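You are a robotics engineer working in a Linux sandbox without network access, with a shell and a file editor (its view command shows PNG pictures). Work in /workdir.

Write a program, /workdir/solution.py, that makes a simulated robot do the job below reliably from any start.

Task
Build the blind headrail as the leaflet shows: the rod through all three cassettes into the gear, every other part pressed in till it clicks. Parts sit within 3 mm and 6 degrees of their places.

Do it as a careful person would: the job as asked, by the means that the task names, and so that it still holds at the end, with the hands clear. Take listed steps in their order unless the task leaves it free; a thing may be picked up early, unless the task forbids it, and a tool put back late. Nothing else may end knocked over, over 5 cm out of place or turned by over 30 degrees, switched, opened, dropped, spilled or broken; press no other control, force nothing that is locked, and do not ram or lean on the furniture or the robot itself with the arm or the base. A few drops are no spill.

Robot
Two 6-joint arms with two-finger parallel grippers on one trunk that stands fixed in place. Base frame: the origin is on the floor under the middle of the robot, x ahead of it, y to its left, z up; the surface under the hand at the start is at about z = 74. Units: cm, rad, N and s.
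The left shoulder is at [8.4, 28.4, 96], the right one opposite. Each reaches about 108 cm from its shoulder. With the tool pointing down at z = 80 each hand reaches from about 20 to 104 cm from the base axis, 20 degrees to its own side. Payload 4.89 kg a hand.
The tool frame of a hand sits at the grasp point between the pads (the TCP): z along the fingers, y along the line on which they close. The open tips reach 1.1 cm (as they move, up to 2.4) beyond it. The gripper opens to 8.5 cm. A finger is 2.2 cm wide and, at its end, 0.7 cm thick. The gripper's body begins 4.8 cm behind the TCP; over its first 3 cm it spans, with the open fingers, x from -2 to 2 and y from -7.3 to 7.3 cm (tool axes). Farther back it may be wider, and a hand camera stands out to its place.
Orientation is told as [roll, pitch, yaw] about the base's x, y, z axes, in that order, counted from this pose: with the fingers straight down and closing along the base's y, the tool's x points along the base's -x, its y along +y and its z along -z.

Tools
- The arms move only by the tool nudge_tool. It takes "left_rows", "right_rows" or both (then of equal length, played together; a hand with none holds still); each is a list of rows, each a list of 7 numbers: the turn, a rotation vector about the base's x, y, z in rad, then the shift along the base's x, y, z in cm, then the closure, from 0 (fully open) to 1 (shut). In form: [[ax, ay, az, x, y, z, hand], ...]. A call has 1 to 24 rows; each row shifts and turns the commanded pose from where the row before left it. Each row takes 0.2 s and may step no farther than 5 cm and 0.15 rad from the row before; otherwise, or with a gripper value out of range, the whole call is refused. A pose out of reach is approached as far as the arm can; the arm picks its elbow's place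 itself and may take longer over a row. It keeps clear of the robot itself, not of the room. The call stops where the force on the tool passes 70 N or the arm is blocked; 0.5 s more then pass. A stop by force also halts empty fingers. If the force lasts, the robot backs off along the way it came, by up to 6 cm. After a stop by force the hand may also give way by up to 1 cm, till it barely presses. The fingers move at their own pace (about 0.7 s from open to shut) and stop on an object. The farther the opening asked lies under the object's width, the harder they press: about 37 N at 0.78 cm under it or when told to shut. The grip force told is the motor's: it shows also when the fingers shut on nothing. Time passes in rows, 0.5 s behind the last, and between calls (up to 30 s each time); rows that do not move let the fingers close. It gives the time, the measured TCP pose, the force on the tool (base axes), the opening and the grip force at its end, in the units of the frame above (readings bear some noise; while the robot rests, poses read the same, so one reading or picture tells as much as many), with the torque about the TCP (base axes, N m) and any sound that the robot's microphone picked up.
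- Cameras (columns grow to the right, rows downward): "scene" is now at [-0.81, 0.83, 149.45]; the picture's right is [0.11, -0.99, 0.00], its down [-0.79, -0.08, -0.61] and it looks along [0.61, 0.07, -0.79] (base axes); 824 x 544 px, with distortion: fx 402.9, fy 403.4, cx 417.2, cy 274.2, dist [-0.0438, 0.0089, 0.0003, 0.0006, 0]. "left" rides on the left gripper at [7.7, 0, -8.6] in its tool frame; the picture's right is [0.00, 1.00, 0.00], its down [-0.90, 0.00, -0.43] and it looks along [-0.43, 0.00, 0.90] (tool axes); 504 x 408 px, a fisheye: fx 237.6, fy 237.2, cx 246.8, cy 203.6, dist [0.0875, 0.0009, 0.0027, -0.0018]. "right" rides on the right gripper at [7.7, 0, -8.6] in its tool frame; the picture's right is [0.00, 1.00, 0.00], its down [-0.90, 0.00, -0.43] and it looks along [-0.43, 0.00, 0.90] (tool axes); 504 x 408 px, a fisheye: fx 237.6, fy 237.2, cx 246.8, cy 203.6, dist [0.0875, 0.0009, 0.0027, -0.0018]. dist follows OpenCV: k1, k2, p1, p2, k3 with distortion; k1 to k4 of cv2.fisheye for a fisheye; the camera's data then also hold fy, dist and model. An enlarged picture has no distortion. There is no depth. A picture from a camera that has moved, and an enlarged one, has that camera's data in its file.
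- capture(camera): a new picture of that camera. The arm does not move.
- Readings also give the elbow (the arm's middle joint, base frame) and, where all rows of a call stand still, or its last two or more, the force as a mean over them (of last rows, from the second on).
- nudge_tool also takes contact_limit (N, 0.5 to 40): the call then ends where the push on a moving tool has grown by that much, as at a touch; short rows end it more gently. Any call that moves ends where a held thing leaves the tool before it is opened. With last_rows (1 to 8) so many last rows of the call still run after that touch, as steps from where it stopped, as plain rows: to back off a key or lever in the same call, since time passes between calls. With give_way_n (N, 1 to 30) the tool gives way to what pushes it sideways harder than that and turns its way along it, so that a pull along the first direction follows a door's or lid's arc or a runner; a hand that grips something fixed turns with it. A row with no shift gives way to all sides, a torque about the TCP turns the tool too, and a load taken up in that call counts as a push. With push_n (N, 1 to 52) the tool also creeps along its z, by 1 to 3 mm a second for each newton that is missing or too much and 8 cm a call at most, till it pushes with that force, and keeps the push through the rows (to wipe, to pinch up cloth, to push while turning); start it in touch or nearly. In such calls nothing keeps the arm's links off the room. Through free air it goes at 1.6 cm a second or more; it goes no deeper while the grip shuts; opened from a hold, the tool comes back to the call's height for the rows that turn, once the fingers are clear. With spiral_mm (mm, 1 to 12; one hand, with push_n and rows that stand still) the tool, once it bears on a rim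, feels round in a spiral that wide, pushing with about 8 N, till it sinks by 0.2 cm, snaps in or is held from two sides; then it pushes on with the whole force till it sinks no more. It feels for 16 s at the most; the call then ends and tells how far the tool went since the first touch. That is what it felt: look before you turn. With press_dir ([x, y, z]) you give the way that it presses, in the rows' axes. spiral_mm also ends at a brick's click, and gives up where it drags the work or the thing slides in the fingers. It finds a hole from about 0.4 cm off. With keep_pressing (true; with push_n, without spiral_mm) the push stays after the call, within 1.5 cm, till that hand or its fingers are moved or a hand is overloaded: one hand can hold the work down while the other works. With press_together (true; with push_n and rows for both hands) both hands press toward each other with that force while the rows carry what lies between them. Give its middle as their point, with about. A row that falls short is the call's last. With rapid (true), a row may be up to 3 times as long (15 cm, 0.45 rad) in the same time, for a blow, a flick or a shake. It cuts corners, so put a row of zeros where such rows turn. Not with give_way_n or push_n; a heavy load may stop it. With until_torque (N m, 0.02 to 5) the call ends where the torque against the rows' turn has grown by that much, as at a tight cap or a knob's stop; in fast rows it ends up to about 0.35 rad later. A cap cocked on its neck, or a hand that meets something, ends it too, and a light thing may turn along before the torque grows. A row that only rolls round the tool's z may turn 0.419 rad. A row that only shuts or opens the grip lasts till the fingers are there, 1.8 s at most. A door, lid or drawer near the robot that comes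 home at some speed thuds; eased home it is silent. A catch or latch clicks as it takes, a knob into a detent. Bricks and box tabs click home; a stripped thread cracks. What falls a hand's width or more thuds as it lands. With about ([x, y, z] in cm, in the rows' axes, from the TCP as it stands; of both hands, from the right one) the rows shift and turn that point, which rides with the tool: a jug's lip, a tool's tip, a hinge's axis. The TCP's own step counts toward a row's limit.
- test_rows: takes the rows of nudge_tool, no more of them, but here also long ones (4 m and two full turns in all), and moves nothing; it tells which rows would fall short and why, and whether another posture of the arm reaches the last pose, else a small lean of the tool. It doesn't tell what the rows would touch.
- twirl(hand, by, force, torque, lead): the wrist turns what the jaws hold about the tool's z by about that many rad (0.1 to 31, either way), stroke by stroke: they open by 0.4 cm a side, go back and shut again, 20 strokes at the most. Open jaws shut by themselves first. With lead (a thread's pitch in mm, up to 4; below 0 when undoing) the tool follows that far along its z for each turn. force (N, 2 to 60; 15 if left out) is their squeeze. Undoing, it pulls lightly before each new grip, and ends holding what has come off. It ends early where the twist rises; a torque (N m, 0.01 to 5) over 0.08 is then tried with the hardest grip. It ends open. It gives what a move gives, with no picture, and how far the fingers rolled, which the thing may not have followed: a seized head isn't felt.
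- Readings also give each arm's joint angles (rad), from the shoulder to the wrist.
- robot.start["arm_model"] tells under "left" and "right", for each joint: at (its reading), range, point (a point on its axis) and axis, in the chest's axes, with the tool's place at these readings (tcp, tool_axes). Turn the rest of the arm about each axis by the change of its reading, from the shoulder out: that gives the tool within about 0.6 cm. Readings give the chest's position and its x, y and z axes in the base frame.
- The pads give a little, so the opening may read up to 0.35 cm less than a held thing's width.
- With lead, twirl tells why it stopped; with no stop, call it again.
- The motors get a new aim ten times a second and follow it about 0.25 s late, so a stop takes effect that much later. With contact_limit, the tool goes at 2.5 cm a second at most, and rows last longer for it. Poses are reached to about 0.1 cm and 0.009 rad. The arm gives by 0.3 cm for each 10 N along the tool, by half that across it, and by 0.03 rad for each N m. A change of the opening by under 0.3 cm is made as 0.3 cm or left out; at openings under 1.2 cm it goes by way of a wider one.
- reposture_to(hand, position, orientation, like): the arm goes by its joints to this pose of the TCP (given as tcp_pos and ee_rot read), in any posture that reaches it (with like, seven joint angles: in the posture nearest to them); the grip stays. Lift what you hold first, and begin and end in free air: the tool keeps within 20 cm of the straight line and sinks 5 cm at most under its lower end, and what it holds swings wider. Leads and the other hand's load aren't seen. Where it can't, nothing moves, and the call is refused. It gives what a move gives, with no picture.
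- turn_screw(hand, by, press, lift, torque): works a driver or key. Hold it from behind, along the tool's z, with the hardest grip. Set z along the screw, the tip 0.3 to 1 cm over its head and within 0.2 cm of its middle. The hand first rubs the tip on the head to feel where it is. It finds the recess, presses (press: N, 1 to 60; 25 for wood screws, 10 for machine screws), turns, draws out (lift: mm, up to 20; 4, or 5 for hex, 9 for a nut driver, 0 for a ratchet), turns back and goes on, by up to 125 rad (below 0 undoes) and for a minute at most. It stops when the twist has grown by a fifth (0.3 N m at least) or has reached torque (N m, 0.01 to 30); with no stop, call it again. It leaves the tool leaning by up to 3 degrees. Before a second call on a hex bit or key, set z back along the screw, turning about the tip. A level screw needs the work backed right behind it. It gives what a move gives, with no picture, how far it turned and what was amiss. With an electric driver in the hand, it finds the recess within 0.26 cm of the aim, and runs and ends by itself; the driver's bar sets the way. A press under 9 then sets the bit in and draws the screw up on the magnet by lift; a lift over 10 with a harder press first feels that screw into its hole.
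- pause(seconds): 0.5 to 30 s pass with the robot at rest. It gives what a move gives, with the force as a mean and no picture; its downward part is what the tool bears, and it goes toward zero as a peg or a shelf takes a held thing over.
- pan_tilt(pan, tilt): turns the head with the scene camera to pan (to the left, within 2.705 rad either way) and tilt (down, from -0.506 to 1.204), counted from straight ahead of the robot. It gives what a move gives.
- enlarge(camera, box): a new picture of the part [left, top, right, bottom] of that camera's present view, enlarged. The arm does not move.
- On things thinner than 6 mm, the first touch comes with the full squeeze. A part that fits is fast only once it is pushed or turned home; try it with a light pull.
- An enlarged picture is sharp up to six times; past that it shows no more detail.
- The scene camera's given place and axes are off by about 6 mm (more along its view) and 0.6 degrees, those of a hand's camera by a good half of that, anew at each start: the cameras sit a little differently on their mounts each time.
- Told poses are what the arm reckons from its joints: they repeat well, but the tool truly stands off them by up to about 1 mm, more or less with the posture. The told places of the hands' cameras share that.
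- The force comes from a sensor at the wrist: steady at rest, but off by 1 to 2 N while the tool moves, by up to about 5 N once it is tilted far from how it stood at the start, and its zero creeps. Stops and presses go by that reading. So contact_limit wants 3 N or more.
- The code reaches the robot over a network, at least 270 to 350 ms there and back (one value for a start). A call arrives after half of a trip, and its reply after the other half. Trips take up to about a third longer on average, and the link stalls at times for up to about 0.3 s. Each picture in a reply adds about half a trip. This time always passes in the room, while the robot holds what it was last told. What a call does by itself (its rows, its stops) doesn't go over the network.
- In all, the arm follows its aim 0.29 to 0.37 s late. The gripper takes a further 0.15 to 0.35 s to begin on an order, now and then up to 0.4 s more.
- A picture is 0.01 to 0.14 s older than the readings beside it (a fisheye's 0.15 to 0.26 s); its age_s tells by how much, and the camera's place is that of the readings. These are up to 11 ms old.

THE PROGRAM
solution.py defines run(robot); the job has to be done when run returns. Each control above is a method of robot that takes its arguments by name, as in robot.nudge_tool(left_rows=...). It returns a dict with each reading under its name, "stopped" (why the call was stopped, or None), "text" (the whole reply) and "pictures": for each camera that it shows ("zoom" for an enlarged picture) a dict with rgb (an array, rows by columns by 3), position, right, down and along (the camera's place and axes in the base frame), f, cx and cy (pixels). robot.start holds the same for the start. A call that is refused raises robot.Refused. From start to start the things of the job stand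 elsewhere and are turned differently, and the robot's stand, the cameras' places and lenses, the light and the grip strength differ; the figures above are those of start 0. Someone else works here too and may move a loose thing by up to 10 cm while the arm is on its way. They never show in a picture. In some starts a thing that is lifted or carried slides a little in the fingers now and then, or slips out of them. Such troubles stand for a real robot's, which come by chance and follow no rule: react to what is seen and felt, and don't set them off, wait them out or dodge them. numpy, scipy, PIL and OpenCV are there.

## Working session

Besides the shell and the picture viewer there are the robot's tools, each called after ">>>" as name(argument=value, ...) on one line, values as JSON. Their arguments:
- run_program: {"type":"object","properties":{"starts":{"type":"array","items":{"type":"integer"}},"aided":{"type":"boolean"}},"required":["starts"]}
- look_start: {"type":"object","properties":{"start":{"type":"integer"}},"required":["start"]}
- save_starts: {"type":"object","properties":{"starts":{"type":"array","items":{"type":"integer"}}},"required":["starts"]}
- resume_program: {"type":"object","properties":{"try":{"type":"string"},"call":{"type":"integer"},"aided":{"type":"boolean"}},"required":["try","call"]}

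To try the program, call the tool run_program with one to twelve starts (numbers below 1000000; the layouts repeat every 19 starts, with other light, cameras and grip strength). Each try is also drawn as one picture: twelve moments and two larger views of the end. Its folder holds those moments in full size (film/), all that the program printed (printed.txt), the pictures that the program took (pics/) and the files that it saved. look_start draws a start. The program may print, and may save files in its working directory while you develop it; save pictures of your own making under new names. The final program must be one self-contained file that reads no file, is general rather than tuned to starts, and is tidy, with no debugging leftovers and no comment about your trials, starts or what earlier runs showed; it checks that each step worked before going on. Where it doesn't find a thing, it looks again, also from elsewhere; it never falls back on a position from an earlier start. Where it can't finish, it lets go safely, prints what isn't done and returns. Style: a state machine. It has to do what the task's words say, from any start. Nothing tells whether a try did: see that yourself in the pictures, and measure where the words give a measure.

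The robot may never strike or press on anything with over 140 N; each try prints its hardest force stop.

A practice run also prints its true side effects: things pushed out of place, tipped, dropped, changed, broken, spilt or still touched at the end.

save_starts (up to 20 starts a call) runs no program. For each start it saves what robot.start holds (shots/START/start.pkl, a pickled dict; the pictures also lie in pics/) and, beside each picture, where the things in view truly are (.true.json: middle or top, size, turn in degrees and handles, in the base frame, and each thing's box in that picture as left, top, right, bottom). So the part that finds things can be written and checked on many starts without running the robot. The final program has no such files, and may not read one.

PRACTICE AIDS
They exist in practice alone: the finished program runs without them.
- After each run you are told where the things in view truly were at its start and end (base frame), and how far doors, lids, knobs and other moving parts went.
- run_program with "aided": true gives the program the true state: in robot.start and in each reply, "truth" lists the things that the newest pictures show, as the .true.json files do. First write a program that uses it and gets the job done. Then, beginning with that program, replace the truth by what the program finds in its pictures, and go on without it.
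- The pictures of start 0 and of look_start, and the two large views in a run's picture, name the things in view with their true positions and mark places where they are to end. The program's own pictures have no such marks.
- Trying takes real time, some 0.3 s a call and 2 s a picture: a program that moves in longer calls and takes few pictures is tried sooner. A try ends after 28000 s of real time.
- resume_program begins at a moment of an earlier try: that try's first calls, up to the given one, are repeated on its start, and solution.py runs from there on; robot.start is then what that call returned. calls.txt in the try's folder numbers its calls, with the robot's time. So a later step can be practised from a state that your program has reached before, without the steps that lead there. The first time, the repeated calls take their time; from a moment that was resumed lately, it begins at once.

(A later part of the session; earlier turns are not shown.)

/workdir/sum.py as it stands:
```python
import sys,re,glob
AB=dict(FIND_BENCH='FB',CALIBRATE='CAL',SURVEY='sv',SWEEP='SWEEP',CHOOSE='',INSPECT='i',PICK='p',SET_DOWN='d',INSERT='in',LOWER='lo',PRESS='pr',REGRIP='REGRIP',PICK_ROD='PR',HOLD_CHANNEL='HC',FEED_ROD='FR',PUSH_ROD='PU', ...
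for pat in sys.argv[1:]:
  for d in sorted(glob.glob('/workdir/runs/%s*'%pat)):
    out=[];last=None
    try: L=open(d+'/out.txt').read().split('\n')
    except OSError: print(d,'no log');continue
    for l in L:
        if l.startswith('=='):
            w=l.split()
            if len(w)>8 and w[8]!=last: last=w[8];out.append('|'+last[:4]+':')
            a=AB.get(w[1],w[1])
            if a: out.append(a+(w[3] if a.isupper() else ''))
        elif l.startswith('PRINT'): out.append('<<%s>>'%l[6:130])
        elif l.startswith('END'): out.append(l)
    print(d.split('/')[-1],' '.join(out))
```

```bash
cd /workdir; python3 sum.py 024_start107 024_start103 024_start108 | cut -c1-2200 | sed 's/stopped in row[^>]*>>/..>>/g'; grep -v '^   \[' runs/024_start107/out.txt | cut -c1-190 | grep -B32 -A8 -m1 "finds no way"
```

```text
024_start107 |gear: FB0 CAL7 sv i p d p in <<INSERT: TEST DROP>> REC96 sv i p d <<SET_DOWN: the left hand was stopped on its way: ..>> REC125 sv i p i <<INSPECT: no gear shows where one was seen>> REC154 sv i p d p in lo pr |cass: sv i p d p d p in <<INSERT: the hand finds no way to the cassette's seat>> REC283 BACK285 sv i p in <<INSERT: the hand finds no way to the cassette's seat>> REC315 BACK317 sv i p in <<INSERT: the hand finds no way to the cassette's seat>> REC347 BACK349 sv i p in <<INSERT: the hand finds no way to the cassette's seat>> REC378 BACK380 sv i p in <<INSERT: the hand finds no way to the cassette's seat>> REC410 BACK412 sv i p in <<INSERT: the hand finds no way to the cassette's seat>> REC440 BACK442 sv i p in <<INSERT: the hand finds no way to the cassette's seat>> REC472 BACK474 sv i p d p d p d p d p d p d p d p d p d p d p d p d p d p d p d p d p d p d p d p d p d p d p d p d GIVEUP879 <<Not done: cassette, cassette, cassette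, rod, plug, clip, clip.>> END real 1382 t 1577.2 calls 881
024_start103 |gear: FB0 CAL7 sv i p d p d p in <<INSERT: TEST DROP>> REC116 sv i p d p in lo pr |cass: sv i p d p in lo pr sv i p d p in <<INSERT: TEST DROP>> REC307 sv FOLLOW_LEAD320 p d p d p in lo pr sv i p d p in <<INSERT: TEST DROP>> REC444 sv i p d p in lo pr |rod: sv i p d INSPECT_ROD563 PR569 <<PICK_ROD: TEST DROP>> REC583 sv INSPECT_ROD596 PR602 HC613 FR620 PU638 |plug: sv p i <<INSPECT: no plug shows where one was seen>> REC682 sv i p d p in lo pr |clip: sv i p in <<INSERT: TEST DROP>> REC786 sv FOLLOW_LEAD799 p d p d p in lo pr sv i p in <<INSERT: TEST DROP>> REC910 sv FOLLOW_LEAD923 FOLLOW_LEAD932 FOLLOW_LEAD941 FOLLOW_LEAD951 sv SWEEP969 i <<INSPECT: no clip shows where one was seen>> REC983 sv SWEEP996 i <<INSPECT: no clip shows where one was seen>> REC1009 sv SWEEP1022 i p <<PICK: the hand can't get at the clip>> REC1035 sv i p <<PICK: the hand can't get at the clip>> REC1057 sv i <<INSPECT: no clip shows where one was seen>> REC1079 sv SWEEP1091 i <<INSPECT: no clip shows where one was seen>> REC1105 sv SWEEP1117 i <<INSPECT: no clip shows where one was seen>> REC1130 END real 2529 t 2439.6 calls 1130
024_start108 |gear: FB0 CAL7 sv i p d p p in <<INSERT: TEST DROP>> REC98 sv i p d p in lo pr |cass: sv i p d p in <<INSERT: TEST DROP>> REC220 sv i p d p p in lo pr sv i p d p in <<INSERT: TEST DROP>> REC347 sv i p d <<SET_DOWN: the left hand was stopped on its way: ..>> REC377 sv i p d p d p in lo pr sv i p d p in <<INSERT: TEST DROP>> REC517 sv FOLLOW_LEAD530 FOLLOW_LEAD539 FOLLOW_LEAD548 FOLLOW_LEAD557 sv SWEEP575 i <<INSPECT: no cassette shows where one was seen>> REC596 sv FOLLOW_LEAD609 FOLLOW_LEAD615 sv SWEEP630 i <<INSPECT: no cassette shows where one was seen>> REC651 sv FOLLOW_LEAD664 sv SWEEP679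 i <<INSPECT: no cassette shows where one was seen>> REC700 sv FOLLOW_LEAD713 FOLLOW_LEAD719 FOLLOW_LEAD725 FOLLOW_LEAD733 sv SWEEP748 <<SWEEP: the cassette doesn't show anywhere>> REC808 sv FOLLOW_LEAD820 FOLLOW_LEAD826 FOLLOW_LEAD834 FOLLOW_LEAD842 sv SWEEP859 <<SWEEP: the cassette doesn't show anywhere>> REC919 sv FOLLOW_LEAD931 FOLLOW_LEAD937 sv SWEEP952 <<SWEEP: the cassette doesn't show anywhere>> REC1012 sv FOLLOW_LEAD1024 FOLLOW_LEAD1030 sv SWEEP1047 <<SWEEP: the cassette doesn't show anywhere>> REC1107 END real 2383 t 2385.1 calls 1107
  > find_rail 0.2s sup 0.96 marks 0.69 moved [ 0.14 -0.01  0.01] -0.08deg TRUE d=[ 0.13 -0.01  0.01] yaw -90.0 tilt 0
  > find_held 0.2s gear sup 0.85 moved [ 0.09  0.01 -0.08] 0.6deg TRUE d=[ 0.03 -0.07 -0.  ] yaw -89.0 tilt 1
  > find_rail 0.2s sup 0.95 marks 0.50 moved [-0.02  0.04 -0.  ] -0.01deg TRUE d=[ 0.11  0.02 -0.  ] yaw -90.0 tilt 0
== LOWER call 207 t 419.2 real 455 gear [66.43 30.93 81.3 ] x[ 0.01 -1.    0.01] z[0.   0.01 1.  ]
== PRESS call 212 t 430.5 real 466 gear [66.42 30.81 77.6 ] x[ 0. -1.  0.] z[0. 0. 1.]
  > find_rail 0.2s sup 0.94 marks 0.50 moved [0.02 0.11 0.01] 0.01deg TRUE d=[ 0.13 -0.06  0.01] yaw -90.0 tilt 0
  > find_held 0.3s gear sup 0.77 moved [-0.23  0.03  0.06] 6.1deg TRUE d=[-0.04  0.02 -0.08] yaw -90.0 tilt 6
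  > seating [-0.23 -0.03 -0.05] [ 0.1 -6.1  0.2] clicked False TRUE [-0.15  0.1   0.05] tilt 6
  > find_rail 0.2s sup 0.95 marks 0.50 moved [0.01 0.1  0.02] 0.01deg TRUE d=[ 0.04 -0.06  0.02] yaw -90.0 tilt 0
  > find_held 0.3s gear sup 0.78 moved [ 0.02 -0.01  0.02] 0.2deg TRUE d=[ 0.01 -0.03 -0.05] yaw -90.0 tilt 0
  > seating [ 0.02  0.01 -0.02] [ 0.1 -0.2 -0.1] clicked True TRUE [0.05 0.   0.05] tilt 0
== SURVEY call 227 t 452.1 real 492 cassette 
  > find_rod 0.2s TRUE d=[-0.03 -0.05  0.01] yaw -90.0 tilt 0
== CHOOSE call 236 t 457.5 real 502 cassette 
== INSPECT call 236 t 457.5 real 502 cassette [84.4  -6.44 75.84] x[ 0.89 -0.43 -0.13] z[ 0.43  0.9  -0.06]
  > find_near 0.4s cassette 270 [0.88, 0.88, 0.68, 0.68]
  > way_up 0.0s cassette sure 26 sup 0.88 [84.31 -6.52 75.85] x[-0.89  0.43  0.13] z[ 0.43  0.9  -0.06] TRUE d=[ 0.01 -0.02 -0.05] yaw 154.0 tilt 94
  > find_near 0.5s cassette 270 [0.89, 0.89, 0.89, 0.89]
  > way_up 0.0s cassette sure 68 sup 0.90 [84.29 -6.52 75.86] x[ 0.89 -0.43 -0.14] z[ 0.43  0.9  -0.06] TRUE d=[-0.01 -0.02 -0.04] yaw 154.0 tilt 94
== PICK call 242 t 472.2 real 510 cassette [84.29 -6.52 75.86] x[ 0.89 -0.43 -0.14] z[ 0.43  0.9  -0.06]
  > find_again 0.0s cassette sup 0.89 moved [-0.01 -0.   -0.02] 0.1deg TRUE d=[-0.03 -0.02 -0.06] yaw 154.0 tilt 94
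== SET_DOWN call 250 t 488.0 real 520 cassette [84.27 -6.52 75.84] x[ 0.89 -0.43 -0.14] z[ 0.43  0.9  -0.06]
  > find_held 0.2s cassette sup 0.81 moved [ 0.07 -0.06  0.6 ] 0.5deg TRUE d=[ 0.06 -0.   -0.06] yaw -150.0 tilt 90
== CHOOSE call 258 t 501.9 real 532 cassette [85.34 -4.92 75.4 ] x[0.87 0.5  0.  ] z[-0.5   0.87  0.  ]
== PICK call 258 t 501.9 real 532 cassette [85.34 -4.92 75.4 ] x[0.87 0.5  0.  ] z[-0.5   0.87  0.  ]
  > find_again 0.1s cassette sup 0.93 moved [-0.06  0.05 -0.02] 0.1deg TRUE d=[-0.01  0.03 -0.02] yaw -150.0 tilt 90
== SET_DOWN call 266 t 518.7 real 544 cassette [85.28 -4.86 75.38] x[ 0.87  0.5  -0.  ] z[-0.5   0.87  0.  ]
  > find_held 0.2s cassette sup 0.93 moved [ 0.04 -0.06 -0.01] 0.5deg TRUE d=[-0.04  0.01  0.01] yaw -180.0 tilt 0
== CHOOSE call 274 t 535.2 real 559 cassette [85.29 -4.97 76.1 ] x[1. 0. 0.] z[0. 0. 1.]
== PICK call 274 t 535.2 real 559 cassette [85.29 -4.97 76.1 ] x[1. 0. 0.] z[0. 0. 1.]
  > find_again 0.1s cassette sup 0.89 moved [0.07 0.01 0.11] 0.4deg TRUE d=[-0.04  0.04  0.11] yaw -180.0 tilt 0
== INSERT call 283 t 557.0 real 572 cassette [85.35 -4.96 76.12] x[ 1.  0. -0.] z[0. 0. 1.]
PRINT INSERT: the hand finds no way to the cassette's seat
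== RECOVER call 283 t 557.0 real 572 cassette [85.35 -4.96 76.12] x[ 1.  0. -0.] z[0. 0. 1.]
== PUT_BACK call 285 t 561.0 real 576 cassette [85.35 -4.96 76.12] x[ 1.  0. -0.] z[0. 0. 1.]
== SURVEY call 291 t 574.2 real 587 cassette [85.35 -4.96 76.12] x[ 1.  0. -0.] z[0. 0. 1.]
  > find_rod 0.1s TRUE d=[-0.03 -0.05  0.01] yaw -90.0 tilt 0
  > changes 0.3s [[(45.0), (-50.7)], [(80.7), (-9.5)], [(88.0), (-4.2)], [(81.6), (-2.2)], [(44.5), (-42.4)], [(86.7), (-8.8)]]
  > find_parts 1.1s [('cassette', 0.9, 'd=[-0.38  0.12  0.33] y')]
== CHOOSE call 301 t 581.9 real 599 cassette [85.35 -4.96 76.12] x[ 1.  0. -0.] z[0. 0. 1.]
== INSPECT call 301 t 581.9 real 599 cassette [85.02 -4.88 76.43] x[1.   0.01 0.  ] z[-0.  0.  1.]
```

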